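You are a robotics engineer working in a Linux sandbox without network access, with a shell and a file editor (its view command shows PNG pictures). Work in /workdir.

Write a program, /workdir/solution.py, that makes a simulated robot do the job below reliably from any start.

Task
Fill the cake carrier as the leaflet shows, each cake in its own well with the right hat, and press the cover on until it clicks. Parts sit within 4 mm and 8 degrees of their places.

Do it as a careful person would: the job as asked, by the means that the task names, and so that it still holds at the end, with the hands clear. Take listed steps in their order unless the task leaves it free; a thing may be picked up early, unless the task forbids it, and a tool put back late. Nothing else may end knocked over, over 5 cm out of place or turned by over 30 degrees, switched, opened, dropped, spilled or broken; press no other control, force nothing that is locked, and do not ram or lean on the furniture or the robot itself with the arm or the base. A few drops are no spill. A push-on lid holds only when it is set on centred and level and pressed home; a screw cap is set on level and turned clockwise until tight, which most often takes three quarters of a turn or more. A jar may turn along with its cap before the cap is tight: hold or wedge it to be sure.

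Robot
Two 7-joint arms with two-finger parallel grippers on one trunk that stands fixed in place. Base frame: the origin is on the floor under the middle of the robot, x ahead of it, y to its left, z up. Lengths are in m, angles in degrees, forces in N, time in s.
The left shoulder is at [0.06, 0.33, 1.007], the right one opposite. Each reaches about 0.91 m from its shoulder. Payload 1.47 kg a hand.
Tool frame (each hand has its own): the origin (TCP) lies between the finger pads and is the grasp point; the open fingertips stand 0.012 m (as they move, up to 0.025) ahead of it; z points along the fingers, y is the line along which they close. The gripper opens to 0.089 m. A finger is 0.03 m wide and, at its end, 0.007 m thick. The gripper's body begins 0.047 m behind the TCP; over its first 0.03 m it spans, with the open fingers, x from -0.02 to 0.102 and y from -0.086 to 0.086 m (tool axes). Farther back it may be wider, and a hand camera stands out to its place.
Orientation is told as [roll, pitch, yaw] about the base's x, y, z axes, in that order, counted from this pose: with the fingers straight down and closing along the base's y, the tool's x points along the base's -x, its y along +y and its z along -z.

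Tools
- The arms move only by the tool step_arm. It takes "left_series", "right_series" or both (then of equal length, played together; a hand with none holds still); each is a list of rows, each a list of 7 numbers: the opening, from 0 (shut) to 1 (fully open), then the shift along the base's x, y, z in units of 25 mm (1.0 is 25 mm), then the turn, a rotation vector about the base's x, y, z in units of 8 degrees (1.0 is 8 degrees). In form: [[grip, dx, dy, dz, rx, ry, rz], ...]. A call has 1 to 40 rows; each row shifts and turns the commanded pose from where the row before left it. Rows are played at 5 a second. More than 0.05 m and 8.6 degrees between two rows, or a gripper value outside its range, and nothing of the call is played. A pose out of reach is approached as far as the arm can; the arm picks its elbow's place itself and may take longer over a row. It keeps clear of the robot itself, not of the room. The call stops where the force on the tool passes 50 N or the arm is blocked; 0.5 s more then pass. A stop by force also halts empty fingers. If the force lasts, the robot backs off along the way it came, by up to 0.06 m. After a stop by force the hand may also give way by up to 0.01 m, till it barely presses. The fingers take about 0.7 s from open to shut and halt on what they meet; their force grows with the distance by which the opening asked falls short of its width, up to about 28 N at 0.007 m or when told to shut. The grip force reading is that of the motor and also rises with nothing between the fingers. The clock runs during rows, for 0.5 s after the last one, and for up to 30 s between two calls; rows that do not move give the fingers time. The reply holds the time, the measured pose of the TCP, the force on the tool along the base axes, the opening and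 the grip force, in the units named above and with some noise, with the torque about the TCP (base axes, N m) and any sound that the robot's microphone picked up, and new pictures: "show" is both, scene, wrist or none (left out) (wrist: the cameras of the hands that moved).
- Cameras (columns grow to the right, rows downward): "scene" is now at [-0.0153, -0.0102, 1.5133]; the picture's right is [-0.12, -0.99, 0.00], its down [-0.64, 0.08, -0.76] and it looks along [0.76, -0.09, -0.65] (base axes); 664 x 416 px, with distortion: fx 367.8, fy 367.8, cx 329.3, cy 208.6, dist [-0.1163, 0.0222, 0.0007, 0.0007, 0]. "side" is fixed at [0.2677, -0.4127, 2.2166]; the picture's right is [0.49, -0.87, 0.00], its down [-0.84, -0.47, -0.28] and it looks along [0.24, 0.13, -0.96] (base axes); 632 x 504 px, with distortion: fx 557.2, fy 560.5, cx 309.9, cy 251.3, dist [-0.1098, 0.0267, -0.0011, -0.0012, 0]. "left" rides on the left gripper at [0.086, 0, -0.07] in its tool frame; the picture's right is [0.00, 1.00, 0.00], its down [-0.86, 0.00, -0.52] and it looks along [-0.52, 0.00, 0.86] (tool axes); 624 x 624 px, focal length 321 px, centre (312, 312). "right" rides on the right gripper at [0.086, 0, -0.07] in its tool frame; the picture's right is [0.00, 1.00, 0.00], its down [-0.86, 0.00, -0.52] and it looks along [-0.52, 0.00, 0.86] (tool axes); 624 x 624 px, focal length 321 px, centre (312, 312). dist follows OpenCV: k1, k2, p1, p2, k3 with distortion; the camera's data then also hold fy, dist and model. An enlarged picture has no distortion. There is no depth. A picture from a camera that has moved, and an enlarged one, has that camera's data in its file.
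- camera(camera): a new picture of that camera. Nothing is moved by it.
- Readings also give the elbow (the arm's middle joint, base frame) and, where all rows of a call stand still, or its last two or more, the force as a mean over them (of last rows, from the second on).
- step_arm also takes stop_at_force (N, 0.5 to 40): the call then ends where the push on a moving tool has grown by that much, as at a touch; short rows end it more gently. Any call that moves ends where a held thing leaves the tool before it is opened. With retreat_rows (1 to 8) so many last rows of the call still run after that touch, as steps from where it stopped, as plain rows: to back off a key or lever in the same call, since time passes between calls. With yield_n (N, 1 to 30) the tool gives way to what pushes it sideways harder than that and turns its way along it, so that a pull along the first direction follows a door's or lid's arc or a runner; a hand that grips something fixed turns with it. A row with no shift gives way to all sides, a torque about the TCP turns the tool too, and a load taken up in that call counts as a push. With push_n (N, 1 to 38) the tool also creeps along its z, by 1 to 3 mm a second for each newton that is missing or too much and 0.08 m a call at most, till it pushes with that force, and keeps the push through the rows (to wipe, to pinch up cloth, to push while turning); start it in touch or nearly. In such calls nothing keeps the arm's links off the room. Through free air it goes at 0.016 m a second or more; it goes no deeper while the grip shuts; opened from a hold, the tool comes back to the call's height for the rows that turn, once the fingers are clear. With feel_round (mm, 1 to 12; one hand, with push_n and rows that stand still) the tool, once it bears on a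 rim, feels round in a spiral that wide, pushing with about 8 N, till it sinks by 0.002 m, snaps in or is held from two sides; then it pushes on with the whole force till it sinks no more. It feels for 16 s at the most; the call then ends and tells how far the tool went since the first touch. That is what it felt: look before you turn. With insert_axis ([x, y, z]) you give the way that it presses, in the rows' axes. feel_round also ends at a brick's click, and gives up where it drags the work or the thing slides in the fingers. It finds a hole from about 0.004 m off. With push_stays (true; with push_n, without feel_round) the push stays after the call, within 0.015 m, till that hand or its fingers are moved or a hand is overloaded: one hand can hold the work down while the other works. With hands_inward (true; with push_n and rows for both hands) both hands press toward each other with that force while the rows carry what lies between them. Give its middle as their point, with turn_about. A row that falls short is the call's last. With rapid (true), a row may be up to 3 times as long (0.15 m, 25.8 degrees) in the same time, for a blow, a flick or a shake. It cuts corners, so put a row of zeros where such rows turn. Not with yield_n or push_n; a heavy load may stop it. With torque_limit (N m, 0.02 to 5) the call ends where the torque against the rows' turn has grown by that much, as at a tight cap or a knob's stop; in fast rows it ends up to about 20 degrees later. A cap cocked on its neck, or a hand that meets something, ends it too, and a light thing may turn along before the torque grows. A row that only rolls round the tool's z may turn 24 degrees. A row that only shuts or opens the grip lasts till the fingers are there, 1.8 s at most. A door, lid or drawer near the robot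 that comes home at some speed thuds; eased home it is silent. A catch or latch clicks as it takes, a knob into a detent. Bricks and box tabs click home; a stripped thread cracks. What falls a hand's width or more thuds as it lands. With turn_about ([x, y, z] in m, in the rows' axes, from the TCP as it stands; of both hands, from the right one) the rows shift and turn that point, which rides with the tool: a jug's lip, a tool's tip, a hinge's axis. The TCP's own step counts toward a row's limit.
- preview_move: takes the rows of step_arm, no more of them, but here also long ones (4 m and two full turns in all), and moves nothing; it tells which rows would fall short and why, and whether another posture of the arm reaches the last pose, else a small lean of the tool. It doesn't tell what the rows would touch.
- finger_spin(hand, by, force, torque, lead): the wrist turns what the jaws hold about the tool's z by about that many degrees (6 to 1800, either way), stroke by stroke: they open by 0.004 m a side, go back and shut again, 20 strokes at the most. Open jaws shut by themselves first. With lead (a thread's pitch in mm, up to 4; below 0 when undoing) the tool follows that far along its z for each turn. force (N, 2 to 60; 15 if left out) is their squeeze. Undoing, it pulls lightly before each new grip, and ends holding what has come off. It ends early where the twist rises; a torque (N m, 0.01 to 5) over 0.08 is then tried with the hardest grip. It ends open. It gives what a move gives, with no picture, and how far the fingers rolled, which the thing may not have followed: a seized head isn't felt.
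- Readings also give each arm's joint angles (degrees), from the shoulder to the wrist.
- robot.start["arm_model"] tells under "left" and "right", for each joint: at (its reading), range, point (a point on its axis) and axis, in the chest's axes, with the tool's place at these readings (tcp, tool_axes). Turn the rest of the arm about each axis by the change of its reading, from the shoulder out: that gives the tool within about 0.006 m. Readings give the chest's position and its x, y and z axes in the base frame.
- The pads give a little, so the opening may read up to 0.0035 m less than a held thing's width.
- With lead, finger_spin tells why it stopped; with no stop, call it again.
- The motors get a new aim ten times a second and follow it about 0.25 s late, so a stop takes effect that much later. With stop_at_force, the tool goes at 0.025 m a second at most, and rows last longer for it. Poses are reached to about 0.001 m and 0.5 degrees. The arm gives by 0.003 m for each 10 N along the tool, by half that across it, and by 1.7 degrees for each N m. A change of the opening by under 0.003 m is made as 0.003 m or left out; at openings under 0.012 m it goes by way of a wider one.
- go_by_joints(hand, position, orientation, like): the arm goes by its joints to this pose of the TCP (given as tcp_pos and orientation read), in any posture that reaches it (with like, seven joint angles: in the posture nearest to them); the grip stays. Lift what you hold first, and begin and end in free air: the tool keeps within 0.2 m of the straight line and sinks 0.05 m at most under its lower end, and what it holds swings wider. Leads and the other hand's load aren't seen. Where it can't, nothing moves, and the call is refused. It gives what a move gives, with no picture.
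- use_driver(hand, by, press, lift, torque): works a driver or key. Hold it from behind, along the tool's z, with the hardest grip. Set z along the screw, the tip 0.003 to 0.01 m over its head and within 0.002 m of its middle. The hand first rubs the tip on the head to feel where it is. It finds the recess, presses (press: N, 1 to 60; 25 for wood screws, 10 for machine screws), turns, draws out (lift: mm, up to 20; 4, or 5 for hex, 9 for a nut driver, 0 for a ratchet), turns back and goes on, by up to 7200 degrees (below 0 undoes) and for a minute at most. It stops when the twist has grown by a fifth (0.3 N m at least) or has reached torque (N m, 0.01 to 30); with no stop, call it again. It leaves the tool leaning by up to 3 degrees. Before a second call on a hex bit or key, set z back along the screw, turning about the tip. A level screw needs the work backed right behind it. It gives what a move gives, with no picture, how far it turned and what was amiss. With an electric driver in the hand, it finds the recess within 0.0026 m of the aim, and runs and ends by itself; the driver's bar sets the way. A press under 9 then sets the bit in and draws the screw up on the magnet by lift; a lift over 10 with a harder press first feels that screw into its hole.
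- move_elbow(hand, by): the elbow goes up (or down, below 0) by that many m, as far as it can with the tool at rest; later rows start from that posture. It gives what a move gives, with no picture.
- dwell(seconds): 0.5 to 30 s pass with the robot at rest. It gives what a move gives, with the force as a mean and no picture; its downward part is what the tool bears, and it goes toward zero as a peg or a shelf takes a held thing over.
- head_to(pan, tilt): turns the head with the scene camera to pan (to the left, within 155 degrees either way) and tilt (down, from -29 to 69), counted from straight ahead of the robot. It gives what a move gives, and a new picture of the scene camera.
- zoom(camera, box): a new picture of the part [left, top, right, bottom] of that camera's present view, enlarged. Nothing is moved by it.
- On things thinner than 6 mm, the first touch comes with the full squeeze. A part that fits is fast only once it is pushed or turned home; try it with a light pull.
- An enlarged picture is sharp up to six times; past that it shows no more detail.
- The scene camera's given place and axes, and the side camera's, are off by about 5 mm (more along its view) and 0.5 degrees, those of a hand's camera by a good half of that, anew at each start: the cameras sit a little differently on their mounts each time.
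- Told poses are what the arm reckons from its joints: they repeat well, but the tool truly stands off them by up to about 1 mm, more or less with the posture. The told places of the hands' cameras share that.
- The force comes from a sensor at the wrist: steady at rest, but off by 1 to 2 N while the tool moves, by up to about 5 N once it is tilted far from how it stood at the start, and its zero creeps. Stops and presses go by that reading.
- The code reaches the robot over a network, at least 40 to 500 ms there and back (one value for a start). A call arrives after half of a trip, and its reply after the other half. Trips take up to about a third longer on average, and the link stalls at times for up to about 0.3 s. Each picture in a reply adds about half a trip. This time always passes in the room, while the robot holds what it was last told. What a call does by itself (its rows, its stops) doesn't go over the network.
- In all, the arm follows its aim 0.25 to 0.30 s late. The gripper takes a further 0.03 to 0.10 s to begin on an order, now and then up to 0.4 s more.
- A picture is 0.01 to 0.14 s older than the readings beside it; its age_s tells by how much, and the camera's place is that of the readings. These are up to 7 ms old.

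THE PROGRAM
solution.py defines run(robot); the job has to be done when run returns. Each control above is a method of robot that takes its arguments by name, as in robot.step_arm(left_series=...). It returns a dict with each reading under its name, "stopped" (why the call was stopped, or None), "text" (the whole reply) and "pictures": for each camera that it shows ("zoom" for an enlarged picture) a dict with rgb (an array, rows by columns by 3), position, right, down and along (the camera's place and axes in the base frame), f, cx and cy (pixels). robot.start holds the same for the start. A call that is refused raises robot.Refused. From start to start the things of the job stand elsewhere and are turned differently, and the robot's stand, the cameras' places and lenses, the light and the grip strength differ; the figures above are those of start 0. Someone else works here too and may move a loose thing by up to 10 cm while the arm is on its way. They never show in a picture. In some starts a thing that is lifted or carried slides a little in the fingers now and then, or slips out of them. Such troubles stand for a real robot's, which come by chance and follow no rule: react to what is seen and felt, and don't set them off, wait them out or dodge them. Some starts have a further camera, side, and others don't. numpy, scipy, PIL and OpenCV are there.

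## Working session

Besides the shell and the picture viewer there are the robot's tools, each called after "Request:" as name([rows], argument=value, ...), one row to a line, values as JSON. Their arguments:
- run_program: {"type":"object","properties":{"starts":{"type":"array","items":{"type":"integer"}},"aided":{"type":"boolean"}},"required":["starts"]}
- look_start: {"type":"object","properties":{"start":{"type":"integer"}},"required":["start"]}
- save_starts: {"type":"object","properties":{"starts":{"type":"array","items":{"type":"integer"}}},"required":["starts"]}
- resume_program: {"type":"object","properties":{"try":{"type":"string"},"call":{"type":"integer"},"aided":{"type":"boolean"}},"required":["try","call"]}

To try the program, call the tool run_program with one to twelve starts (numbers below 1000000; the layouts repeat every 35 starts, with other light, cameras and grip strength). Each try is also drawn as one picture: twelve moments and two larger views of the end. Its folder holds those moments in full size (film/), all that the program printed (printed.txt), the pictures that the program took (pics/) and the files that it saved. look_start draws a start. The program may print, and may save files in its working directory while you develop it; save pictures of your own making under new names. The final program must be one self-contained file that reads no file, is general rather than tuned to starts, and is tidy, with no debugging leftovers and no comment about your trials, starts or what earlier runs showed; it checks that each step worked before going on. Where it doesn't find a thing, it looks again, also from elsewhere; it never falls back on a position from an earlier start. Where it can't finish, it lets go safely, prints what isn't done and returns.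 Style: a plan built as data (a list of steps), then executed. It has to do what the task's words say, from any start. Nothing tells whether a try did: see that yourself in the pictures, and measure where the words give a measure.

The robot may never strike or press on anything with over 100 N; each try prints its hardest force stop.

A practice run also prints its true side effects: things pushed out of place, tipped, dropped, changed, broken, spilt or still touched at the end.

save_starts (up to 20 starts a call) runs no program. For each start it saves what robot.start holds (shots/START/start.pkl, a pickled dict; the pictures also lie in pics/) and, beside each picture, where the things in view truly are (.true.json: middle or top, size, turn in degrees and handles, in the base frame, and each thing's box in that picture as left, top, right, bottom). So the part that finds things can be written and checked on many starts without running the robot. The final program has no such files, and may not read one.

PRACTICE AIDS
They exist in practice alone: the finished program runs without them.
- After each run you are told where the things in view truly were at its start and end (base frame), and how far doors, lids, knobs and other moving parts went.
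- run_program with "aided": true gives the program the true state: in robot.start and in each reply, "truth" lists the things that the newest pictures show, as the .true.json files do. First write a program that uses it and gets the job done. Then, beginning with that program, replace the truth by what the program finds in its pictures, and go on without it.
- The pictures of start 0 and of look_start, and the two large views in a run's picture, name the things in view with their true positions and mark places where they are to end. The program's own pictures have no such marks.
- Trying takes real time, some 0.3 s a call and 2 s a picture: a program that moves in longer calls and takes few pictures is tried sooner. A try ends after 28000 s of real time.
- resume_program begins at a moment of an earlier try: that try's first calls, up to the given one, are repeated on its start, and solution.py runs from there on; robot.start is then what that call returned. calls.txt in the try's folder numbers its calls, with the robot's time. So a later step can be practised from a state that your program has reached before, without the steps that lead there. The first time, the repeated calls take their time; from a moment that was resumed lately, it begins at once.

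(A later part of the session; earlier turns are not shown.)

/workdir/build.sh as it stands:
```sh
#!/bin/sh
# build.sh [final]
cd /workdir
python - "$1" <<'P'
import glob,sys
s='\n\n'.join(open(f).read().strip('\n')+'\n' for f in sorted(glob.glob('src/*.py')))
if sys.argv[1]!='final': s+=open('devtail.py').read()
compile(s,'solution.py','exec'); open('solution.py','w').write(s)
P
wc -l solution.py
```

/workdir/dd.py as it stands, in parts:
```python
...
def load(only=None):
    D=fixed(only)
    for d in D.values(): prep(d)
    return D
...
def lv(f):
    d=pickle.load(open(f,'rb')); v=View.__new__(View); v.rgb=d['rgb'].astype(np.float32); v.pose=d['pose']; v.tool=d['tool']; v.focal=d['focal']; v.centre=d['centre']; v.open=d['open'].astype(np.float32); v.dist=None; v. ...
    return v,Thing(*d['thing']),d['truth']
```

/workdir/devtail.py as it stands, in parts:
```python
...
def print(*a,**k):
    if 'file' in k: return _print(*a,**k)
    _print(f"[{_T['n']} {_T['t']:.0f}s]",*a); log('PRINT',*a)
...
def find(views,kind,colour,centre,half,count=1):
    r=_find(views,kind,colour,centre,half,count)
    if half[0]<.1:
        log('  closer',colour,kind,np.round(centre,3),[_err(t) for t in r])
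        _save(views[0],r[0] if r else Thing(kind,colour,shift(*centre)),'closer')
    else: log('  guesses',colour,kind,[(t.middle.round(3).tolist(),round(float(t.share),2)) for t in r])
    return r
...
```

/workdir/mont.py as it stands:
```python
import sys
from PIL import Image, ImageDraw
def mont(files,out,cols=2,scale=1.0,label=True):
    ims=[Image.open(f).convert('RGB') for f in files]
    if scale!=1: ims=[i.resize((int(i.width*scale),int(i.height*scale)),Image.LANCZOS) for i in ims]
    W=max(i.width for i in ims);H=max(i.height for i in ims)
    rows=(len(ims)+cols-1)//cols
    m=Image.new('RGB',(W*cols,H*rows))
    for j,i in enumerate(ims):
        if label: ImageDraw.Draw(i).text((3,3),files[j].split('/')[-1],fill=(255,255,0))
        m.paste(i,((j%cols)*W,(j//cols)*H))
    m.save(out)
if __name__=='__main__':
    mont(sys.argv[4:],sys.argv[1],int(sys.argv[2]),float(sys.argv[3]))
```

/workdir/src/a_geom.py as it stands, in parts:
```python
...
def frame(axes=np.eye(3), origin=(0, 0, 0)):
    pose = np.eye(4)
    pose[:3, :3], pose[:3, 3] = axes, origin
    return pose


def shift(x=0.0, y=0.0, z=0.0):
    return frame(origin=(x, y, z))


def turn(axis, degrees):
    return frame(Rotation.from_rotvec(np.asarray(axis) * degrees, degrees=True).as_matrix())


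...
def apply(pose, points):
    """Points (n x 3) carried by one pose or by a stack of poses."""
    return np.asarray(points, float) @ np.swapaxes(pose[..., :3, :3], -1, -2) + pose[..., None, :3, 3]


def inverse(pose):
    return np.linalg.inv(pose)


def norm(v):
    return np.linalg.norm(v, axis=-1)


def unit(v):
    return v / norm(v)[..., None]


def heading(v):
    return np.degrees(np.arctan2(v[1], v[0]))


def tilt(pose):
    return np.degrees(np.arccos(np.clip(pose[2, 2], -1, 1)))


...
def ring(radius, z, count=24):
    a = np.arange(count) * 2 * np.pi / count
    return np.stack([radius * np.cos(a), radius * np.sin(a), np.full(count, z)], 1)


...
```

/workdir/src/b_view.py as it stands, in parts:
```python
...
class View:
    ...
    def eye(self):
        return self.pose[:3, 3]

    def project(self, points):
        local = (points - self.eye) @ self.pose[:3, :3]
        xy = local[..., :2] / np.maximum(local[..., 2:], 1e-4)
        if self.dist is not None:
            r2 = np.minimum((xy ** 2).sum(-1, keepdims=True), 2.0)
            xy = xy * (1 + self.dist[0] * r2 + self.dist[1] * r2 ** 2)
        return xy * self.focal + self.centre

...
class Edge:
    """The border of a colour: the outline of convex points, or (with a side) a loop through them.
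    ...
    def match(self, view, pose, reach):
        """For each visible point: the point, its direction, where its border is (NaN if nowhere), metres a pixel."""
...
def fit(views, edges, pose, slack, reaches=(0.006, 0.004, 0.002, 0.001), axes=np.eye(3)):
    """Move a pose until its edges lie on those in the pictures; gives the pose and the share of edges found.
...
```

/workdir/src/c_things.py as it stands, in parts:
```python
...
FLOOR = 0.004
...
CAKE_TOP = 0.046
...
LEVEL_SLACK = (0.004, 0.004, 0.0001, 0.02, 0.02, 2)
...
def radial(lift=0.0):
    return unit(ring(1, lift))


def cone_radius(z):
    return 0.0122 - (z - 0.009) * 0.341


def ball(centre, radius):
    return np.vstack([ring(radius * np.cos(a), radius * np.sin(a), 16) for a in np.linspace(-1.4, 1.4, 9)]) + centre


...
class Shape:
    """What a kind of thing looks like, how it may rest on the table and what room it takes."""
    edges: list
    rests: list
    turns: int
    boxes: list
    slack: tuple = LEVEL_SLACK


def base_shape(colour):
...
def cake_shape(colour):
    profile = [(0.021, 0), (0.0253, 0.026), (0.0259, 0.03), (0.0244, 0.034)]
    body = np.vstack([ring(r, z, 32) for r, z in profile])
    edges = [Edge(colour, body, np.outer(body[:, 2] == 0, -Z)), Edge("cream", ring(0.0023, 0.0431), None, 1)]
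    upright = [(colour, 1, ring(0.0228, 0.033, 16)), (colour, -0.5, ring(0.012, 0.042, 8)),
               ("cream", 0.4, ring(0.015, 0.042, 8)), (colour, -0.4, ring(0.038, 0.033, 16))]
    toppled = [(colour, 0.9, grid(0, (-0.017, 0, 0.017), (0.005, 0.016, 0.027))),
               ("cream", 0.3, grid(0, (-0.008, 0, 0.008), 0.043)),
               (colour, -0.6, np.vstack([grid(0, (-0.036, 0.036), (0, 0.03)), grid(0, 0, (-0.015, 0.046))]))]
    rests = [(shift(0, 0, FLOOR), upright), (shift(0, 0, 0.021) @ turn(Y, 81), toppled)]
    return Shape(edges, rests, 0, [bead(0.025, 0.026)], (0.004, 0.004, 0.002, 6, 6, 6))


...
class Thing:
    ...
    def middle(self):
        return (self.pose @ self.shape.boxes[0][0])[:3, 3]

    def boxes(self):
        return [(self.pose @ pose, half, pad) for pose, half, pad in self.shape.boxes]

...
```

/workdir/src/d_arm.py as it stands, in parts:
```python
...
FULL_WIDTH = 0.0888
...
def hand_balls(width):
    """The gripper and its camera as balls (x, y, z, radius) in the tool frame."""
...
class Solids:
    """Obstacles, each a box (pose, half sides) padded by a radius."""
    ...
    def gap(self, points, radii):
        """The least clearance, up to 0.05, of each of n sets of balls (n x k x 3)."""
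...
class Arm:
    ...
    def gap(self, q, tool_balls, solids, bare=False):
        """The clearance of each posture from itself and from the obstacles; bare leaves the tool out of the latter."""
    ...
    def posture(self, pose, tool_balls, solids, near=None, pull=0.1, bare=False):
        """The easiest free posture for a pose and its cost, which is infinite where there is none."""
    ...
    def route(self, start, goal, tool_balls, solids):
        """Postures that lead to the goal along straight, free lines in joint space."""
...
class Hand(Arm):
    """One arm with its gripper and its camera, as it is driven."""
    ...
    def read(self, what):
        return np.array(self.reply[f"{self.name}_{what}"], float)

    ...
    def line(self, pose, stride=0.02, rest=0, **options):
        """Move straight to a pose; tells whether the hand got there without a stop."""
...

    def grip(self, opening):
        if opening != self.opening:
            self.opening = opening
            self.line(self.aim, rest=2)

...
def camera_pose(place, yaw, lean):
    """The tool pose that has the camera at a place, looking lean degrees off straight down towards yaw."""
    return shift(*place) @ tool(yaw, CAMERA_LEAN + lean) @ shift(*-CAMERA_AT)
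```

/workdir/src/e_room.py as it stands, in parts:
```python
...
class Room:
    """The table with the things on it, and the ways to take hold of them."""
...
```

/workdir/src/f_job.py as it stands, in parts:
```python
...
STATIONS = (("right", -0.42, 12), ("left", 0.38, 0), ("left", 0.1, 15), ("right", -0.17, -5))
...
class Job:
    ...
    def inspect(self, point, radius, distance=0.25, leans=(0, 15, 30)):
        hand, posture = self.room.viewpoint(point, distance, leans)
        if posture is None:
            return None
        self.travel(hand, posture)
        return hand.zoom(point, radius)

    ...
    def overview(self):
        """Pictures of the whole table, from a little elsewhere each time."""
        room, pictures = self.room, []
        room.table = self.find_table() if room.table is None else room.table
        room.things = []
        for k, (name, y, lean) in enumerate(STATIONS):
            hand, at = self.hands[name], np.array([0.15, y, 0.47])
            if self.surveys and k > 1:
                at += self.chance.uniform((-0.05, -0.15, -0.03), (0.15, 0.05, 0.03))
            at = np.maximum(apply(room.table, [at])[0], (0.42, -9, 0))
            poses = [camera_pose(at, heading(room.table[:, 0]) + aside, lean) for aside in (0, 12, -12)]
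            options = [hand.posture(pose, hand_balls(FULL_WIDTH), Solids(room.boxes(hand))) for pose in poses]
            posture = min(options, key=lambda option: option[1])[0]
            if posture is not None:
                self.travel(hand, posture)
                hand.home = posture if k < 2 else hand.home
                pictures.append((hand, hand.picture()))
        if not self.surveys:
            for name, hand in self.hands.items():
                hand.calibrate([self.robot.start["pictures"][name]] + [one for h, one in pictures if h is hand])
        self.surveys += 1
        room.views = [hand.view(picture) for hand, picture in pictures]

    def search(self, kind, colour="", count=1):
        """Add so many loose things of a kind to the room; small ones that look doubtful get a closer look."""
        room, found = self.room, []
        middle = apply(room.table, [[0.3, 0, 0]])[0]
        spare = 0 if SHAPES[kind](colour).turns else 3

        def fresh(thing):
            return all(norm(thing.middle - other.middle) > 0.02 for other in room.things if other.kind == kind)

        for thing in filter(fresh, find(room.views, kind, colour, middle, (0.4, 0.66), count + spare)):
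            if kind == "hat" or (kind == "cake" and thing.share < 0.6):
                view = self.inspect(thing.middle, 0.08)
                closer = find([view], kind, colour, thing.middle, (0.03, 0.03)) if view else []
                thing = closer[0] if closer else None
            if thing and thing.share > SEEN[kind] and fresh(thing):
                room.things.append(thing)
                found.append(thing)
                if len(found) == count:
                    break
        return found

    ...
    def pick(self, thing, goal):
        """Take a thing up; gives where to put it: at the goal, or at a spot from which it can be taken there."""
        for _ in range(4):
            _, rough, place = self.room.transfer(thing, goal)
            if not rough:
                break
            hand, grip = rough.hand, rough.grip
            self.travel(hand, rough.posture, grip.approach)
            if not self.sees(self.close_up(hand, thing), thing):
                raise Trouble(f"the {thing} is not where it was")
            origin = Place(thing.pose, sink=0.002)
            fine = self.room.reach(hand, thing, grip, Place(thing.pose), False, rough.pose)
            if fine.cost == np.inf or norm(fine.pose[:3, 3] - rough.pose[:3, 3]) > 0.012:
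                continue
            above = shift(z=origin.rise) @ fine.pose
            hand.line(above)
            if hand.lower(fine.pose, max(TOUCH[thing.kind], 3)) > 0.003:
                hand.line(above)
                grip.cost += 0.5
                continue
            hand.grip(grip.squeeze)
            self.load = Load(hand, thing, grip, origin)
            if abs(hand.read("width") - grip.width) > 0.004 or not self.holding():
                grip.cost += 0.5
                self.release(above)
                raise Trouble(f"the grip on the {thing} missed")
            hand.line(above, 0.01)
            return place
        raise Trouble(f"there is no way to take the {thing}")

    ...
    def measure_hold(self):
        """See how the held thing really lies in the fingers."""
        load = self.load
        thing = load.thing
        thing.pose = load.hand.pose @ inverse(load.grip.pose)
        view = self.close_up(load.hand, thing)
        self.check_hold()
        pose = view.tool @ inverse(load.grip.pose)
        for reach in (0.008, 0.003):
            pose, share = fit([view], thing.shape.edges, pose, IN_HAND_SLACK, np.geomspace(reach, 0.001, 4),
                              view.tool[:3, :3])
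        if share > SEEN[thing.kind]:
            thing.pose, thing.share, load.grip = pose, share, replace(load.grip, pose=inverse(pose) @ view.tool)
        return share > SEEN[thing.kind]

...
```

```bash
cd /workdir && cat > ed.py <<'E'
def sub(f,a,b):
    import glob
    f=glob.glob(f'/workdir/src/{f}_*.py')[0] if len(f)==1 else f
    s=open(f).read(); assert s.count(a)==1,(f,a,s.count(a)); open(f,'w').write(s.replace(a,b))
E
python - <<'E'
from ed import sub
sub('c','''        return (self.pose @ self.shape.boxes[0][0])[:3, 3]
''','''        return apply(self.pose, [Z * self.shape.boxes[0][0][2, 3]])[0]
''')
sub('c','    slack: tuple = LEVEL_SLACK\n','    slack: tuple = LEVEL_SLACK\n    squash: float = 0.0\n')
sub('c','(0.004, 0.004, 0.002, 6, 6, 6))','(0.004, 0.004, 0.002, 6, 6, 6), 0.09)')
sub('c','''    rests = [(shift(0, 0, FLOOR), upright), (shift(0, 0, 0.021) @ turn(Y, 81), toppled)]''',
'''    rests = [(shift(0, 0, FLOOR), upright), (shift(0, 0, 0.015) @ turn(Y, 33), upright),
             (shift(0, 0, 0.021) @ turn(Y, 81), toppled)]''')
sub('f','''        pose = view.tool @ inverse(load.grip.pose)
''','''        across = load.grip.pose[:3, 1]
        squashed = frame(np.eye(3) - thing.shape.squash * np.outer(across, across))
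        pose = view.tool @ inverse(load.grip.pose) @ squashed
''')
sub('f','''            thing.pose, thing.share, load.grip = pose, share, replace(load.grip, pose=inverse(pose) @ view.tool)
''','''            thing.pose, thing.share = pose @ inverse(squashed), share
            load.grip = replace(load.grip, pose=inverse(thing.pose) @ view.tool)
''')
sub('f','(-0.05, -0.15, -0.03), (0.15, 0.05, 0.03)','(-0.06, -0.12, -0.03), (0.06, 0.08, 0.03)')
sub('f','''(kind == "cake" and thing.share < 0.6):
                view = self.inspect(thing.middle, 0.08)
                closer = find([view], kind, colour, thing.middle, (0.03, 0.03)) if view else []''',
'''(kind == "cake" and (thing.share < 0.7 or tilt(thing.pose) > 12)):
                view = self.inspect(thing.middle, 0.085)
                closer = find([view], kind, colour, thing.middle, (0.04, 0.04)) if view else []''')
sub('d','''    def grip(self, opening):''','''    def lift(self, pose):
        """Withdraw to a pose, also if a load stirs in the fingers on the way."""
        for _ in range(4):
            if self.line(pose, 0.01):
                break

    def grip(self, opening):''')
s=open('src/f_job.py').read()
s=s.replace('hand.line(above, 0.01)','hand.lift(above)').replace('''                hand.line(above)
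                grip.cost''','''                hand.lift(above)
                grip.cost''')
open('src/f_job.py','w').write(s)
open('devtail.py','a').write('TRIES=int(3)\n')
E
./build.sh
```

```text
1602 solution.py
```

Request:
run_program(starts=[4,0,1,2], aided=true)

```text
start 4: the program ran to its end; ended at 519 s after 299 calls; force stops 0; side effects: none; picture: runs/019_start4/film.png
truly, at the start (base frame, m): teal carrier base middle [0.659, -0.071, 0.751], turned 177.0 degrees; white six well insert middle [0.774, 0.298, 0.761], turned -84.0 degrees; lemon bite cake middle [0.628, 0.291, 0.767], turned -17.0 degrees; blue hat pick middle [0.486, -0.261, 0.75], turned 105.0 degrees; red velvet bite cake middle [0.483, 0.375, 0.766], turned -114.0 degrees; green hat pick middle [0.497, -0.16, 0.75], turned -2.0 degrees; chocolate bite cake middle [0.618, 0.392, 0.767], turned 1.0 degrees; pink hat pick middle [0.765, 0.072, 0.75], turned -90.0 degrees; chocolate bite cake middle [0.607, 0.205, 0.767], turned -90.0 degrees; pink hat pick middle [0.472, -0.107, 0.75], turned -11.0 degrees; red velvet bite cake middle [0.513, 0.162, 0.767], turned -154.0 degrees; green hat pick middle [0.49, -0.028, 0.751], turned 1.0 degrees; lemon bite cake middle [0.526, 0.294, 0.767], turned -90.0 degrees; blue hat pick middle [0.486, -0.362, 0.75], turned 134.0 degrees; clear carrier cover middle [0.784, -0.353, 0.811], turned 160.0 degrees; small baking sheet middle [0.567, 0.293, 0.742], turned -90.0 degrees
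truly, at the end (base frame, m): teal carrier base middle [0.66, -0.07, 0.751], turned 177.0 degrees; white six well insert middle [0.66, -0.07, 0.765], turned 177.0 degrees; lemon bite cake middle [0.583, -0.106, 0.767], turned -44.0 degrees; blue hat pick middle [0.739, -0.033, 0.806], turned -175.0 degrees; red velvet bite cake middle [0.663, -0.03, 0.767], turned 179.0 degrees; green hat pick middle [0.497, -0.16, 0.75], turned -2.0 degrees; chocolate bite cake middle [0.587, -0.025, 0.767], turned 9.0 degrees; pink hat pick middle [0.765, 0.072, 0.75], turned -90.0 degrees; chocolate bite cake middle [0.735, -0.113, 0.767], turned -109.0 degrees; pink hat pick middle [0.472, -0.107, 0.75], turned -11.0 degrees; red velvet bite cake middle [0.659, -0.109, 0.767], turned -150.0 degrees; green hat pick middle [0.49, -0.028, 0.751], turned 1.0 degrees; lemon bite cake middle [0.739, -0.033, 0.767], turned -111.0 degrees; blue hat pick middle [0.486, -0.362, 0.75], turned 134.0 degrees; clear carrier cover middle [0.784, -0.353, 0.811], turned 160.0 degrees; pick block middle [0.557, -0.324, 0.752], turned -89.0 degrees
[74 130s] the chocolate cake is not where it was
[265 467s] the blue hat does not sit right
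[298 516s] no blue hat is to be seen
[299 519s] Not in place: lemon cake, blue hat, pink hat, green hat, green hat, pink hat, blue hat, cover
calls 299 sim 519s real 455s cpu 52s

start 0: the program ran to its end; ended at 934 s after 465 calls; force stops 0; side effects: none; picture: runs/019_start0/film.png
truly, at the start (base frame, m): teal carrier base middle [0.674, -0.088, 0.751], turned 93.0 degrees; white six well insert middle [0.775, 0.228, 0.761], turned -89.0 degrees; lemon bite cake middle [0.628, 0.232, 0.767], turned -88.0 degrees; blue hat pick middle [0.724, -0.506, 0.75], turned -86.0 degrees; red velvet bite cake middle [0.511, 0.326, 0.767], turned 150.0 degrees; green hat pick middle [0.701, -0.44, 0.75], turned -139.0 degrees; chocolate bite cake middle [0.609, 0.321, 0.767], turned 6.0 degrees; pink hat pick middle [0.544, -0.156, 0.75], turned 0.0 degrees; chocolate bite cake middle [0.611, 0.139, 0.767], turned -40.0 degrees; pink hat pick middle [0.543, -0.594, 0.751], turned 126.0 degrees; red velvet bite cake middle [0.502, 0.13, 0.765], turned -94.0 degrees; green hat pick middle [0.804, -0.297, 0.751], turned -169.0 degrees; lemon bite cake middle [0.531, 0.241, 0.767], turned 4.0 degrees; blue hat pick middle [0.694, -0.239, 0.751], turned -4.0 degrees; clear carrier cover middle [0.86, -0.425, 0.811], turned -162.0 degrees; pick block middle [0.596, -0.377, 0.752], turned -87.0 degrees
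truly, at the end (base frame, m): teal carrier base middle [0.674, -0.088, 0.751], turned 93.0 degrees; white six well insert middle [0.674, -0.087, 0.765], turned -87.0 degrees; lemon bite cake middle [0.631, -0.014, 0.767], turned -62.0 degrees; blue hat pick middle [0.724, -0.506, 0.75], turned -86.0 degrees; red velvet bite cake middle [0.635, -0.09, 0.767], turned 137.0 degrees; green hat pick middle [0.701, -0.44, 0.75], turned -139.0 degrees; chocolate bite cake middle [0.711, -0.009, 0.767], turned -24.0 degrees; pink hat pick middle [0.725, 0.14, 0.75], turned -13.0 degrees; chocolate bite cake middle [0.639, -0.165, 0.767], turned -100.0 degrees; pink hat pick middle [0.712, -0.009, 0.806], turned -50.0 degrees; red velvet bite cake middle [0.715, -0.085, 0.767], turned -114.0 degrees; green hat pick middle [0.716, -0.085, 0.806], turned -110.0 degrees; lemon bite cake middle [0.718, -0.161, 0.767], turned 1.0 degrees; blue hat pick middle [0.694, -0.239, 0.751], turned -4.0 degrees; clear carrier cover middle [0.86, -0.425, 0.811], turned -162.0 degrees; pick block middle [0.596, -0.377, 0.752], turned -87.0 degrees
[256 515s] the green hat does not go into its place
[319 636s] the pink hat does not sit right
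[461 926s] the green hat does not sit right
[464 934s] Not in place: green hat, blue hat, blue hat, green hat, pink hat, cover
calls 464 sim 934s real 825s cpu 67s

start 1: the program ran to its end; ended at 550 s after 331 calls; force stops 0; side effects: none; picture: runs/019_start1/film.png
truly, at the start (base frame, m): teal carrier base middle [0.615, -0.089, 0.751], turned -88.0 degrees; white six well insert middle [0.694, 0.209, 0.761], turned -97.0 degrees; lemon bite cake middle [0.548, 0.209, 0.767], turned -91.0 degrees; blue hat pick middle [0.449, -0.608, 0.751], turned -148.0 degrees; red velvet bite cake middle [0.43, 0.31, 0.766], turned -106.0 degrees; green hat pick middle [0.814, -0.303, 0.75], turned 157.0 degrees; chocolate bite cake middle [0.56, 0.418, 0.763], turned 99.0 degrees; pink hat pick middle [0.758, -0.026, 0.75], turned -2.0 degrees; chocolate bite cake middle [0.553, 0.139, 0.767], turned -88.0 degrees; pink hat pick middle [0.749, -0.188, 0.75], turned 9.0 degrees; red velvet bite cake middle [0.465, 0.122, 0.767], turned -91.0 degrees; green hat pick middle [0.564, -0.465, 0.75], turned -83.0 degrees; lemon bite cake middle [0.448, 0.216, 0.767], turned -75.0 degrees; blue hat pick middle [0.528, -0.283, 0.757], turned 69.0 degrees; clear carrier cover middle [0.723, -0.457, 0.811], turned -172.0 degrees; small baking sheet middle [0.507, 0.21, 0.742], turned -91.0 degrees
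truly, at the end (base frame, m): teal carrier base middle [0.615, -0.089, 0.751], turned -88.0 degrees; white six well insert middle [0.615, -0.089, 0.765], turned -88.0 degrees; lemon bite cake middle [0.658, -0.164, 0.767], turned -104.0 degrees; blue hat pick middle [0.449, -0.608, 0.751], turned -148.0 degrees; red velvet bite cake middle [0.575, -0.091, 0.767], turned -120.0 degrees; green hat pick middle [0.814, -0.303, 0.75], turned 157.0 degrees; chocolate bite cake middle [0.653, -0.012, 0.767], turned 39.0 degrees; pink hat pick middle [0.758, -0.026, 0.75], turned -2.0 degrees; chocolate bite cake middle [0.579, -0.167, 0.767], turned -156.0 degrees; pink hat pick middle [0.653, -0.012, 0.806], turned -54.0 degrees; red velvet bite cake middle [0.657, -0.088, 0.767], turned -119.0 degrees; green hat pick middle [0.564, -0.465, 0.75], turned -83.0 degrees; lemon bite cake middle [0.573, -0.015, 0.767], turned -32.0 degrees; blue hat pick middle [0.528, -0.283, 0.757], turned 69.0 degrees; clear carrier cover middle [0.723, -0.457, 0.811], turned -172.0 degrees; pick block middle [0.473, -0.387, 0.752], turned -92.0 degrees
[216 363s] the pink hat does not sit right
[272 454s] the pink hat does not sit right
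[328 542s] the pink hat does not sit right
[331 550s] Not in place: pink hat, green hat, blue hat, blue hat, green hat, pink hat, cover
calls 331 sim 550s real 505s cpu 59s

start 2: the program ran to its end; ended at 10 s after 6 calls; force stops 0; side effects: none; picture: runs/019_start2/film.png
truly, at the start (base frame, m): teal carrier base middle [0.582, -0.187, 0.751], turned -9.0 degrees; white six well insert middle [0.69, 0.099, 0.761], turned -93.0 degrees; lemon bite cake middle [0.537, 0.111, 0.767], turned -95.0 degrees; blue hat pick middle [0.455, -0.67, 0.75], turned 116.0 degrees; red velvet bite cake middle [0.524, 0.329, 0.763], turned -114.0 degrees; green hat pick middle [0.387, -0.433, 0.751], turned 108.0 degrees; chocolate bite cake middle [0.74, 0.267, 0.763], turned -161.0 degrees; pink hat pick middle [0.41, -0.331, 0.751], turned -171.0 degrees; chocolate bite cake middle [0.546, -0.013, 0.767], turned 3.0 degrees; pink hat pick middle [0.497, -0.357, 0.751], turned 175.0 degrees; red velvet bite cake middle [0.421, 0.045, 0.767], turned 15.0 degrees; green hat pick middle [0.77, -0.351, 0.75], turned -128.0 degrees; lemon bite cake middle [0.455, 0.117, 0.767], turned -95.0 degrees; blue hat pick middle [0.501, -0.562, 0.75], turned 81.0 degrees; clear carrier cover middle [0.675, -0.528, 0.811], turned -42.0 degrees; pick block middle [0.439, -0.464, 0.752], turned -95.0 degrees
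truly, at the end (base frame, m): teal carrier base middle [0.582, -0.187, 0.751], turned -9.0 degrees; white six well insert middle [0.69, 0.099, 0.761], turned -93.0 degrees; lemon bite cake middle [0.537, 0.111, 0.767], turned -95.0 degrees; blue hat pick middle [0.455, -0.67, 0.75], turned 116.0 degrees; red velvet bite cake middle [0.524, 0.329, 0.763], turned -114.0 degrees; green hat pick middle [0.387, -0.433, 0.751], turned 108.0 degrees; chocolate bite cake middle [0.74, 0.267, 0.763], turned -161.0 degrees; pink hat pick middle [0.41, -0.331, 0.751], turned -171.0 degrees; chocolate bite cake middle [0.546, -0.013, 0.767], turned 3.0 degrees; pink hat pick middle [0.497, -0.357, 0.751], turned 175.0 degrees; red velvet bite cake middle [0.421, 0.045, 0.767], turned 15.0 degrees; green hat pick middle [0.77, -0.351, 0.75], turned -128.0 degrees; lemon bite cake middle [0.455, 0.117, 0.767], turned -95.0 degrees; blue hat pick middle [0.501, -0.562, 0.75], turned 81.0 degrees; clear carrier cover middle [0.675, -0.528, 0.811], turned -42.0 degrees; small baking sheet middle [0.496, 0.114, 0.742], turned -95.0 degrees
[2 4s] no free way for the left arm
[4 7s] no free way for the left arm
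[6 10s] no free way for the left arm
[6 10s] Not in place: everything
calls 6 sim 10s real 9s cpu 1s
```

```bash
cd /workdir; for s in 4 0 1; do echo == $s; grep -E -B7 "PRINT the" runs/019_start$s/log.txt | cut -c1-190 | head -26; done
```

```text
== 4
[60 107s]   transfer chocolate cake [0.618 0.393 0.77 ] 0.9 left lean 25 w0.046 cost 0.4 tool-tilt 23 
[60 107s]   transfer chocolate cake [0.608 0.206 0.771] 0.6 right lean 25 w0.046 cost 0.3 tool-tilt 27 
[67 118s]   sees True chocolate cake q0.92 at [0.607 0.205 0.768] tilt 1 err [0.2 0.1 0.7] ttilt 0
[70 126s]   ! step_arm stopped in row 14 (right hand): the force on the tool changed by as much as was asked; the commanded pose now  [] [[-0.2, 0.5, -0.6], [0.1, -0.6, 0.5]]
[70 126s]   lower short 13.7 xy [ 0.5 -0. ] ang 0.2 F [ 0.1 -0.6  0.5] w 0.0659
[71 128s]   transfer chocolate cake [0.607 0.205 0.77 ] 0.8 right lean 25 w0.046 cost 0.4 tool-tilt 25 
[74 130s]   sees False chocolate cake q0.01 at [0.607 0.205 0.768] tilt 1 err [ 49.2 -26.9   0.7] ttilt 0
[74 130s] PRINT the chocolate cake is not where it was
--
[247 434s]   sees True blue hat q0.96 at [ 0.486 -0.261  0.751] tilt 102 err [-0.4  0.1  0.7] ttilt 103
[250 444s]   lower short 0.8 xy [-0.2 -0.4] ang 0.1 F [-0.7  0.  -1.3] w 0.0384
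[252 447s]   route left 2
[256 452s]   hold True blue hat q0.95 at [ 0.739 -0.033  0.893] tilt 1 err [-0.4 -0.   1.7] ttilt 1 shift [1.  0.1 0.5] [ 0.8 -0.6  0.3] w 0.0239 15.8
[258 454s]   sees True lemon cake q0.84 at [ 0.739 -0.033  0.767] tilt 0 err [ 0.9 -0.2 -0.3] ttilt 0
[261 463s]   lower short -0.1 xy [0.2 0.4] ang 0.1 F [-0.6 -0.3 -1.3] w 0.0239
[265 467s]   sees True blue hat q0.95 at [ 0.739 -0.032  0.811] tilt 0 err [-0.3  1.1  5.4] ttilt 0
[265 467s] PRINT the blue hat does not sit right
== 0
[243 486s]   lower short 3.8 xy [-0.6  0.2] ang 0.4 F [ 0.1 -0.6 -0.1] w 0.0244
[246 489s]   hold False green hat q0.58 at [0.629 0.121 0.83 ] tilt 103 err [-0.7 -0.3 -0.4] ttilt 103 shift [0. 0. 0.] [-0. -0. -0.] w 0.0244 16.9
[249 499s]   ! step_arm stopped in row 22 (right hand): the force on the tool changed by as much as was asked; the commanded pose now  [] [[0.3, 1.7, 0.2], [0.1, 0.0, -0.3]]
[249 499s]   lower short 3.6 xy [0.5 0.1] ang 0.5 F [ 0.1  0.  -0.3] w 0.0244
[252 503s]   hold True green hat q0.62 at [0.63  0.121 0.83 ] tilt 104 err [-1.2 -0.6 -0.3] ttilt 103 shift [-0.1 -0.   0. ] [-0.1 -0.  -0. ] w 0.0244 17.0
[255 512s]   ! step_arm stopped in row 20 (right hand): the force on the tool changed by as much as was asked; the commanded pose now  [] [[0.3, 1.8, 0.3], [0.1, -0.5, -0.3]]
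[255 512s]   lower short 3.7 xy [0.1 0.3] ang 0.4 F [ 0.1 -0.5 -0.3] w 0.0244
[256 515s] PRINT the green hat does not go into its place
--
[302 602s]   sees True pink hat q0.95 at [ 0.71  -0.011  0.81 ] tilt 1 err [-0.7 -0.9  3.8] ttilt 0
[305 613s]   ! step_arm stopped in row 22 (right hand): the force on the tool changed by as much as was asked; the commanded pose now  [] [[0.2, 1.6, 0.3], [-0.1, -0.4, -0.4]]
[305 613s]   lower short -0.1 xy [0.2 0. ] ang 0.3 F [-0.1 -0.4 -0.4] w 0.0376
[310 619s]   hold True pink hat q0.74 at [ 0.712 -0.008  0.884] tilt 0 err [-1.4 -0.5  1.7] ttilt 1 shift [-1.7  0.   0.8] [ 0.1 -0.4  0.3] w 0.0239 17.0
[312 621s]   sees True chocolate cake q0.83 at [ 0.711 -0.01   0.767] tilt 0 err [-0.1 -0.  -0. ] ttilt 0
[315 631s]   lower short 1.1 xy [0.2 0.4] ang 0.3 F [0.  0.4 0.5] w 0.0239
[319 636s]   sees True pink hat q0.94 at [ 0.711 -0.01   0.81 ] tilt 1 err [-1.2 -0.2  4.3] ttilt 0
[319 636s] PRINT the pink hat does not sit right
--
[442 889s]   sees True green hat q0.92 at [ 0.528 -0.072  0.751] tilt 103 err [-0.7  0.5  0.6] ttilt 103
[445 899s]   lower short -0.7 xy [0.2 0.2] ang 0.4 F [-0.8 -0.7 -1.5] w 0.0363
[447 903s]   route right 2
[452 910s]   hold True green hat q0.80 at [ 0.714 -0.084  0.893] tilt 0 err [-0.9 -0.7  1.4] ttilt 0 shift [ 1.1  0.1 -1.4] [ 0.  -0.2  0.4] w 0.0235 16.5
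[454 911s]   sees True red velvet cake q0.80 at [ 0.715 -0.084  0.767] tilt 0 err [ 0.8  0.5 -0. ] ttilt 0
[457 921s]   lower short 0.3 xy [ 0.  -0.1] ang 0.2 F [ 0.1 -0.3 -1. ] w 0.0235
[461 926s]   sees True green hat q0.95 at [ 0.714 -0.085  0.811] tilt 1 err [-1.9 -0.2  5.3] ttilt 0
[461 926s] PRINT the green hat does not sit right
== 1
[197 332s]   sees True pink hat q0.87 at [ 0.749 -0.189  0.751] tilt 103 err [ 0.2 -0.6  0.7] ttilt 103
[200 340s]   lower short -0.2 xy [-0.2 -0. ] ang 0.3 F [0.2 0.  0.3] w 0.0377
[202 344s]   route right 2
[207 349s]   hold True pink hat q0.67 at [ 0.651 -0.011  0.891] tilt 2 err [-0.8 -0.3  2. ] ttilt 3 shift [-0.6 -0.  -0.1] [-0.2 -1.7  0.1] w 0.0235 13.8
[209 350s]   sees True chocolate cake q0.61 at [ 0.653 -0.012  0.766] tilt 0 err [ 0.4 -0.3 -0.6] ttilt 0
[212 359s]   lower short 0.2 xy [-0.2 -0. ] ang 0.3 F [-0.1  0.  -0.1] w 0.0235
[216 363s]   sees True pink hat q0.95 at [ 0.652 -0.013  0.811] tilt 1 err [-2.  -0.8  4.7] ttilt 0
[216 363s] PRINT the pink hat does not sit right
--
[249 415s]   transfer pink hat [ 0.654 -0.013  0.801] 1.3 left lean 72 w0.024 cost 0.7 tool-tilt 72 
[255 426s]   sees True pink hat q0.95 at [ 0.651 -0.011  0.812] tilt 0 err [-2.8  1.3  5.6] ttilt 0
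[258 435s]   lower short 0.4 xy [ 0.1 -0.3] ang 0.2 F [1.3 0.6 2.1] w 0.0381
[263 440s]   hold True pink hat q0.81 at [ 0.656 -0.012  0.881] tilt 1 err [-0.5  0.6  0.9] ttilt 0 shift [-3.8  0.2  2.9] [-0.  -0.1  0.4] w 0.0235 13.7
[265 441s]   sees True chocolate cake q0.75 at [ 0.652 -0.012  0.767] tilt 0 err [-0.6  0.3 -0. ] ttilt 0
[268 449s]   lower short 0.7 xy [0. 0.] ang 0.2 F [1.2 1.1 2.6] w 0.0235
[272 454s]   sees True pink hat q0.95 at [ 0.651 -0.011  0.81 ] tilt 0 err [-1.8  1.7  4.4] ttilt 0
[272 454s] PRINT the pink hat does not sit right
--
[305 503s]   transfer pink hat [ 0.653 -0.014  0.802] 1.2 left lean 72 w0.024 cost 0.7 tool-tilt 72 
[311 514s]   sees True pink hat q0.96 at [ 0.651 -0.011  0.811] tilt 0 err [-2.   1.6  5.2] ttilt 0
[314 523s]   lower short 0.5 xy [-0.  -0.1] ang 0.5 F [1.1 0.7 2.2] w 0.0381
[319 529s]   hold True pink hat q0.74 at [ 0.655 -0.013  0.882] tilt 1 err [-1.4  0.5  1.6] ttilt 0 shift [-3.4  0.1  3. ] [-0.5  0.3  0.2] w 0.0235 14.1
[321 530s]   sees True chocolate cake q0.67 at [ 0.652 -0.012  0.767] tilt 0 err [-0.7  0.1  0. ] ttilt 0
[324 538s]   lower short 0.3 xy [-0.1  0.3] ang 0.4 F [0.9 1.  2.9] w 0.0235
[328 542s]   sees True pink hat q0.97 at [ 0.651 -0.011  0.811] tilt 0 err [-2.4  0.7  5.3] ttilt 0
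[328 542s] PRINT the pink hat does not sit right
```

```bash
cd /workdir && grep -E "^\[(27[5-9]|28[0-9]) " runs/019_start4/log.txt | grep -E "sees" | cut -c1-170; python mont.py /tmp/m.png 3 0.7 runs/019_start4/v/0067*.jpg runs/019_start4/v/0074*.jpg runs/019_start4/v/025[68]*.jpg runs/019_start4/v/0265*.jpg  runs/019_start0/v/0246*.jpg
```

```text
[280 492s]   sees True base q0.97 at [ 0.66  -0.07   0.751] tilt 0 err [ 0.2  0.3 -0. ] ttilt 0 dyaw 0.5
[280 492s]   sees True insert q0.98 at [ 0.66  -0.069  0.765] tilt 0 err [ 0.4  0.7 -0.1] ttilt 0 dyaw 0.5
[280 492s]   sees True chocolate cake q0.96 at [ 0.736 -0.112  0.766] tilt 5 err [ 1.3  0.8 -1.3] ttilt 0
[280 492s]   sees True lemon cake q0.74 at [ 0.74  -0.032  0.767] tilt 8 err [ 0.8  1.  -0.1] ttilt 0
[280 492s]   sees True red velvet cake q0.99 at [ 0.659 -0.108  0.766] tilt 1 err [ 0.1  0.6 -1.2] ttilt 0
[280 492s]   sees True red velvet cake q0.97 at [ 0.663 -0.029  0.767] tilt 2 err [ 0.2  1.4 -0. ] ttilt 0
[280 492s]   sees True lemon cake q0.99 at [ 0.583 -0.106  0.766] tilt 2 err [ 0.   0.4 -0.7] ttilt 0
[280 492s]   sees True chocolate cake q0.93 at [ 0.587 -0.024  0.766] tilt 3 err [-0.3  1.2 -0.6] ttilt 0
```

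View /tmp/m.png

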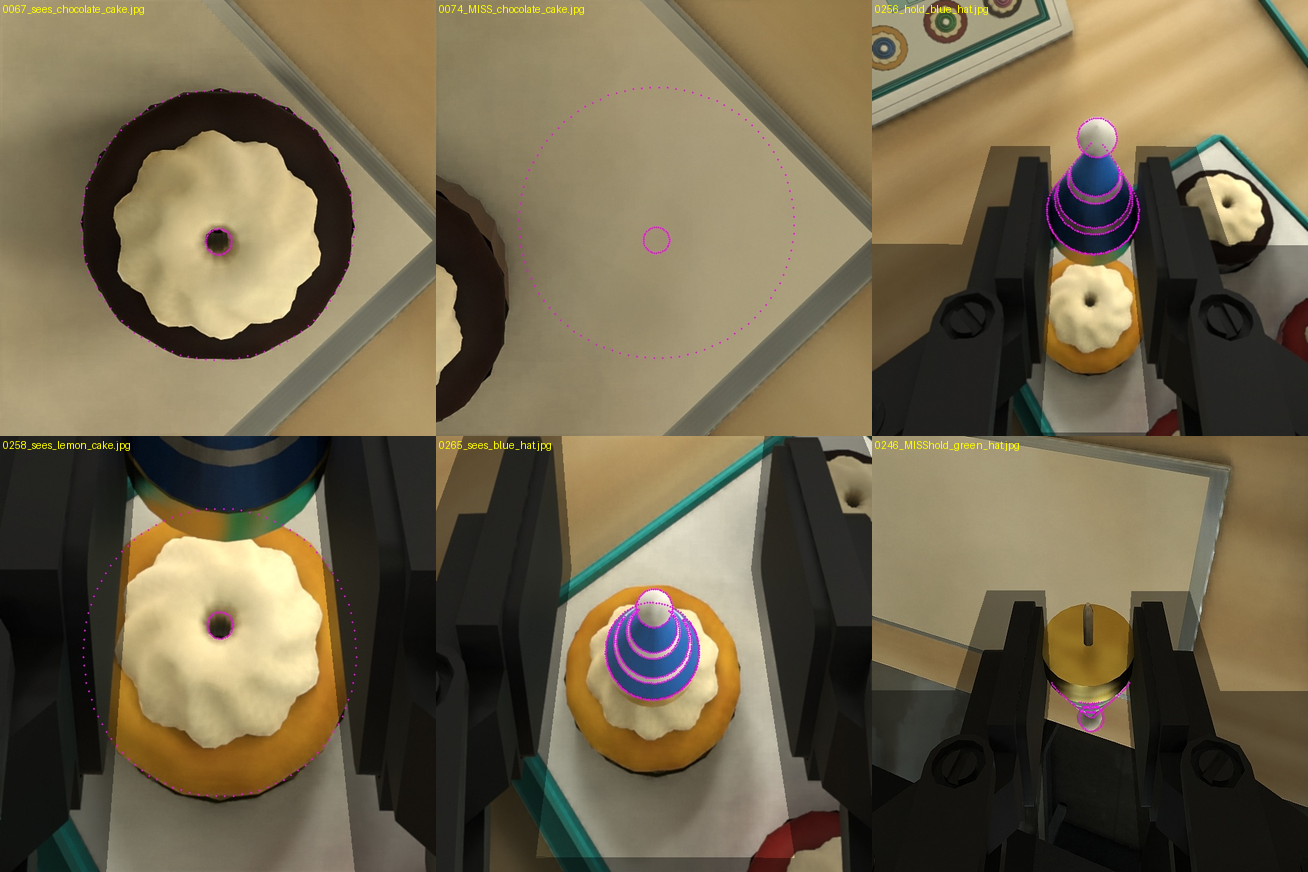

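```bash
cd /workdir && cat > a.py <<'E'
from dd import *
from collections import defaultdict
R=defaultdict(list)
for f in sorted(glob.glob('runs/019_start*/v/*_hat.pkl')):
    if 'MISS' in f: continue
    v,t,T=lv(f); c=apply(t.pose,[[0,0,.016]])[0]; T=[x for x in T if t.colour+' hat' in x['name']]
    if not T: continue
    tt=min(T,key=lambda x:norm(c-x['centre']))
    if norm(c-tt['centre'])>.008: continue
    ax=unit(v.eye-c); tc=np.array(tt['centre']); tc[2]=.7505 if tc[2]<.752 else tc[2]
    p=shift(*(ax*(tc[2]-c[2])/ax[2]))@t.pose
    A=np.array([unit(np.cross(ax,Z+X*.1)),0*ax,ax]); A[1]=np.cross(A[2],A[0])
    p,q=fit([v],t.shape.edges,p,(.002,.002,.00001,3,3,3),(.002,.001),A.T)
    key=f.split('_')[-3]+('_up' if tt['tilt']<20 else '_lie')
    row=[]
    for e in t.shape.edges:
        m=e.match(v,p,.001)
        if m is None: row.append(np.nan); continue
        pts,out,b,sc=m; r=(b-(v.project(apply(p,pts))*out).sum(1))*sc; row.append(np.nanmedian(r)*1000 if np.isfinite(r).sum()>5 else np.nan)
    R[key].append(row+[norm(v.eye-c)])
for k,x in R.items(): print(k,len(x),np.nanmean(x,0).round(2),np.nanstd(x,0).round(2))
E
python a.py
```

```text
closer_lie 48 [-0.02 -0.05 -0.03 -0.04 -0.03 -0.02  0.01  0.25] [0.02 0.02 0.02 0.02 0.03 0.05 0.03 0.  ]
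sees_lie 7 [ 0.01 -0.07  0.01 -0.04 -0.02  0.05 -0.01  0.17] [0.03 0.03 0.02 0.04 0.01 0.07 0.08 0.02]
hold_up 8 [-0.1  -0.08  0.05 -0.13  0.1  -0.02  0.05  0.13] [0.05 0.04 0.04 0.02 0.04 0.07 0.03 0.  ]
sees_up 13 [ 0.05 -0.2   0.16 -0.21  0.16  0.08 -0.    0.2 ] [0.05 0.04 0.04 0.03 0.04 0.06 0.11 0.01]
hold_lie 6 [-0.31  0.11 -0.15 -0.07  0.01 -0.38  0.01  0.14] [0.23 0.2  0.2  0.   0.   0.22 0.02 0.  ]
closer_up 4 [ 0.24 -0.28  0.25 -0.28  0.23  0.23  0.07  0.22] [0.04 0.01 0.   0.02 0.01 0.03 0.04 0.  ]
```

```bash
cd /workdir && cat > a.py <<'E'
from dd import *
from collections import defaultdict
V=[]
for f in sorted(glob.glob('runs/019_start*/v/*_hat.pkl')):
    if 'MISS' in f: continue
    v,t,T=lv(f); c=apply(t.pose,[[0,0,.016]])[0]; T=[x for x in T if t.colour+' hat' in x['name']]
    if not T: continue
    tt=min(T,key=lambda x:norm(c-x['centre']))
    if norm(c-tt['centre'])<.008: V.append((f.split('_')[-3]+('_up' if tt['tilt']<20 else '_lie'),v,t,tt))
def edges(colour,d0,d1,d2):
    flank = radial(0.341)
    stripes = ((0.009, 1), (0.016, -1), (0.0182, 1), (0.026, -1), (0.0282, 1))
    cone = np.vstack([ring(cone_radius(z)+d2, z) for z in (0.009, 0.039)])
    E = [Edge(colour, ring(cone_radius(z)+(d0 if z<.01 else d1), z), flank, -side) for z, side in stripes]
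    return E+[Edge(colour, cone, np.vstack([flank, flank])), Edge("white", ball(Z * 0.0439, 0.0041))]
for D in((0,0,0),(.0001,.0002,.0001),(.0002,.00025,.0001),(.0001,.0003,0)):
    R=defaultdict(list)
    for key,v,t,tt in V:
        p=t.pose
        for r in(.003,.002): p,q=fit([v],edges(t.colour,*D),p,(.004,.004,.004,10,10,10),np.geomspace(r,.001,4))
        c=apply(p,[[0,0,.016]])[0]; tc=np.array(tt['centre']); tc[2]=.7505 if tc[2]<.752 else tc[2]; ax=unit(v.eye-c)
        R[key].append([(c-tc)@ax*1000,norm(np.cross(c-tc,ax))*1000,tilt(p)-tt['tilt'],q])
    print(D)
    for k,x in R.items(): print('  ',k,len(x),np.mean(x,0).round(2),np.std(x,0).round(2))
E
python a.py
```

```text
(0, 0, 0)
   closer_lie 48 [-0.35  0.74 -0.35  0.88] [1.42 0.47 0.43 0.02]
   sees_lie 7 [ 1.02  0.54 -0.43  0.9 ] [0.47 0.23 0.55 0.05]
   hold_up 8 [ 1.72  0.49 -0.18  0.76] [0.26 0.19 0.73 0.08]
   sees_up 13 [5.07 0.73 0.64 0.94] [0.94 0.41 0.34 0.01]
   hold_lie 6 [-0.7   0.6   0.33  0.61] [1.02 0.12 0.38 0.07]
   closer_up 4 [6.56 0.54 0.51 0.94] [0.22 0.18 0.05 0.01]
(0.0001, 0.0002, 0.0001)
   closer_lie 48 [-0.97  0.74 -0.35  0.87] [1.38 0.46 0.45 0.03]
   sees_lie 7 [-0.03  0.53  0.18  0.9 ] [0.6  0.25 0.51 0.05]
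   hold_up 8 [-0.17  0.49  0.55  0.78] [0.31 0.2  0.49 0.07]
   sees_up 13 [2.01 0.72 0.29 0.94] [0.78 0.39 0.2  0.01]
   hold_lie 6 [-0.63  0.51  0.23  0.61] [0.57 0.1  0.54 0.1 ]
   closer_up 4 [2.97 0.54 0.41 0.94] [0.29 0.2  0.02 0.02]
(0.0002, 0.00025, 0.0001)
   closer_lie 48 [-0.83  0.73 -0.35  0.87] [1.44 0.45 0.4  0.03]
   sees_lie 7 [0.09 0.55 0.18 0.9 ] [0.44 0.25 0.54 0.05]
   hold_up 8 [-0.52  0.5   0.64  0.77] [0.38 0.19 0.47 0.08]
   sees_up 13 [1.04 0.72 0.28 0.95] [0.73 0.4  0.15 0.01]
   hold_lie 6 [-0.81  0.57  0.13  0.62] [0.73 0.22 0.94 0.09]
   closer_up 4 [2.09 0.53 0.31 0.94] [0.22 0.18 0.04 0.02]
(0.0001, 0.0003, 0)
   closer_lie 48 [-0.1   0.72 -0.23  0.87] [1.42 0.44 0.44 0.03]
   sees_lie 7 [0.87 0.55 0.11 0.9 ] [0.61 0.25 0.5  0.05]
   hold_up 8 [-0.59  0.5   0.95  0.78] [0.38 0.21 0.46 0.08]
   sees_up 13 [1.17 0.73 0.26 0.94] [0.7  0.4  0.16 0.02]
   hold_lie 6 [-0.92  0.53  0.34  0.61] [0.67 0.2  0.58 0.09]
   closer_up 4 [1.78 0.52 0.23 0.95] [0.39 0.16 0.05 0.01]
```

```bash
cd /workdir && python - <<'E'
from ed import sub
sub('c','ring(cone_radius(z), z), flank','ring(cone_radius(z) + 0.00013, z), flank')
sub('c','return 0.0122 - (z','return 0.0123 - (z')
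sub('c','(shift(0, 0, 0.03), upright)]','''(shift(0, 0, 0.03), upright),
             (shift(0, 0, FLOOR + CAKE_TOP), upright)]''')
E
cat > t_start.py <<'E'
from dd import *
class R: pass
TB=pickle.load(open('tables.pkl','rb'))
for s in map(int,sys.argv[1:]):
    r=R(); r.start=pickle.load(open(f'shots/{s}/start.pkl','rb')); H={n:Hand(r,n) for n in('left','right')}; room=Room(TB[s],list(H.values())); Q={n:h.joints for n,h in H.items()}; out=[]
    for k,(name,y,lean) in enumerate(STATIONS):
        h=H[name]; at=np.maximum(apply(room.table,[[.15,y,.47]])[0],(.42,-9,0)); S=Solids(room.boxes(h)); B=hand_balls(FULL_WIDTH)
        q=min((h.posture(camera_pose(at,heading(room.table[:,0])+a,lean),B,S) for a in(0,12,-12)),key=lambda o:o[1])[0]
        if q is None: out.append('none'); continue
        t=time.time()
        try: out.append(len(h.route(Q[name],q,B,S)))
        except Trouble:
            out.append('FAIL'); print(np.degrees(Q[name]).round(),np.degrees(q).round(),h.gap(np.linspace(Q[name],q,15),B,S).round(3),[h.gap(Q[name][None],B,Solids([b]))[0].round(3) for b in room.boxes(h)][:6],h.pose[:3,3])
        if k<2: h.home=Q[name]=q
    print(s,out)
E
python t_start.py $(seq 0 19)
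```

```text
0 [1, 1, 1, 1]
1 [1, 1, 1, 1]
[  37.   -8.    3.  107.    0.   82. -140.] [-15. -30.  27. 131.  14.  46.   0.] [0.01  0.007 0.004 0.002 0.001 0.001 0.001 0.001 0.    0.    0.001 0.001 0.002 0.004 0.005] [np.float64(0.05), np.float64(0.01), np.float64(0.05), np.float64(0.05), np.float64(0.05), np.float64(0.05)] [0.3896 0.0447 1.0848]
[-15. -30.  27. 131.  14.  46.   0.] [ 58.  -3. -12. 116. -42.  32.  58.] [0.005 0.003 0.001 0.    0.    0.001 0.001 0.    0.001 0.004 0.007 0.012 0.018 0.025 0.032] [np.float64(0.05), np.float64(0.005), np.float64(0.05), np.float64(0.05), np.float64(0.05), np.float64(0.05)] [0.3896 0.0447 1.0848]
2 [1, 'FAIL', 'FAIL', 1]
3 [1, 1, 1, 1]
4 [1, 1, 1, 1]
5 [2, 1, 1, 1]
6 [1, 1, 1, 1]
7 [1, 1, 1, 1]
[  44.  -15.   -6.  114.   -2.   81. -142.] [-42. -36.  41. 129.  38.  53. -30.] [-0.015 -0.018 -0.019 -0.017 -0.014 -0.01  -0.009 -0.009 -0.009 -0.007 -0.005 -0.001  0.003  0.008  0.014] [np.float64(0.05), np.float64(-0.015), np.float64(0.05), np.float64(0.05), np.float64(0.05), np.float64(0.05)] [0.3815 0.0889 1.0778]
[-42. -36.  41. 129.  38.  53. -30.] [ 51.   3.  -4. 107. -46.  45.  72.] [ 0.014  0.008  0.002 -0.002 -0.005 -0.008 -0.009 -0.009 -0.008 -0.006 -0.003  0.001  0.007  0.013  0.02 ] [np.float64(0.05), np.float64(0.014), np.float64(0.05), np.float64(0.05), np.float64(0.05), np.float64(0.05)] [0.3815 0.0889 1.0778]
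8 [1, 'FAIL', 'FAIL', 1]
9 [1, 1, 1, 1]
10 [1, 1, 1, 1]
11 [1, 1, 1, 1]
12 [1, 2, 1, 1]
13 [1, 2, 1, 1]
14 [1, 1, 1, 1]
[ -10.   14.   26.   98.   -6.   69. -163.] [-30. -17.  35. 120.  20.  44. -18.] [-0.005 -0.005 -0.005 -0.004 -0.002 -0.     0.001  0.002  0.003  0.004  0.005  0.006  0.007  0.008  0.009] [np.float64(0.05), np.float64(-0.005), np.float64(0.05), np.float64(0.05), np.float64(0.05), np.float64(0.05)] [0.5845 0.2089 0.9835]
[-30. -17.  35. 120.  20.  44. -18.] [ 54.   7. -16. 105. -33.  29.  48.] [ 0.009  0.005  0.001 -0.002 -0.003 -0.004 -0.004 -0.003 -0.001  0.002  0.006  0.01   0.016  0.022  0.028] [np.float64(0.05), np.float64(0.009), np.float64(0.05), np.float64(0.05), np.float64(0.05), np.float64(0.05)] [0.5845 0.2089 0.9835]
15 [1, 'FAIL', 'FAIL', 1]
16 [1, 1, 1, 1]
17 [1, 1, 1, 1]
18 [1, 1, 1, 1]
19 [1, 1, 1, 1]
```

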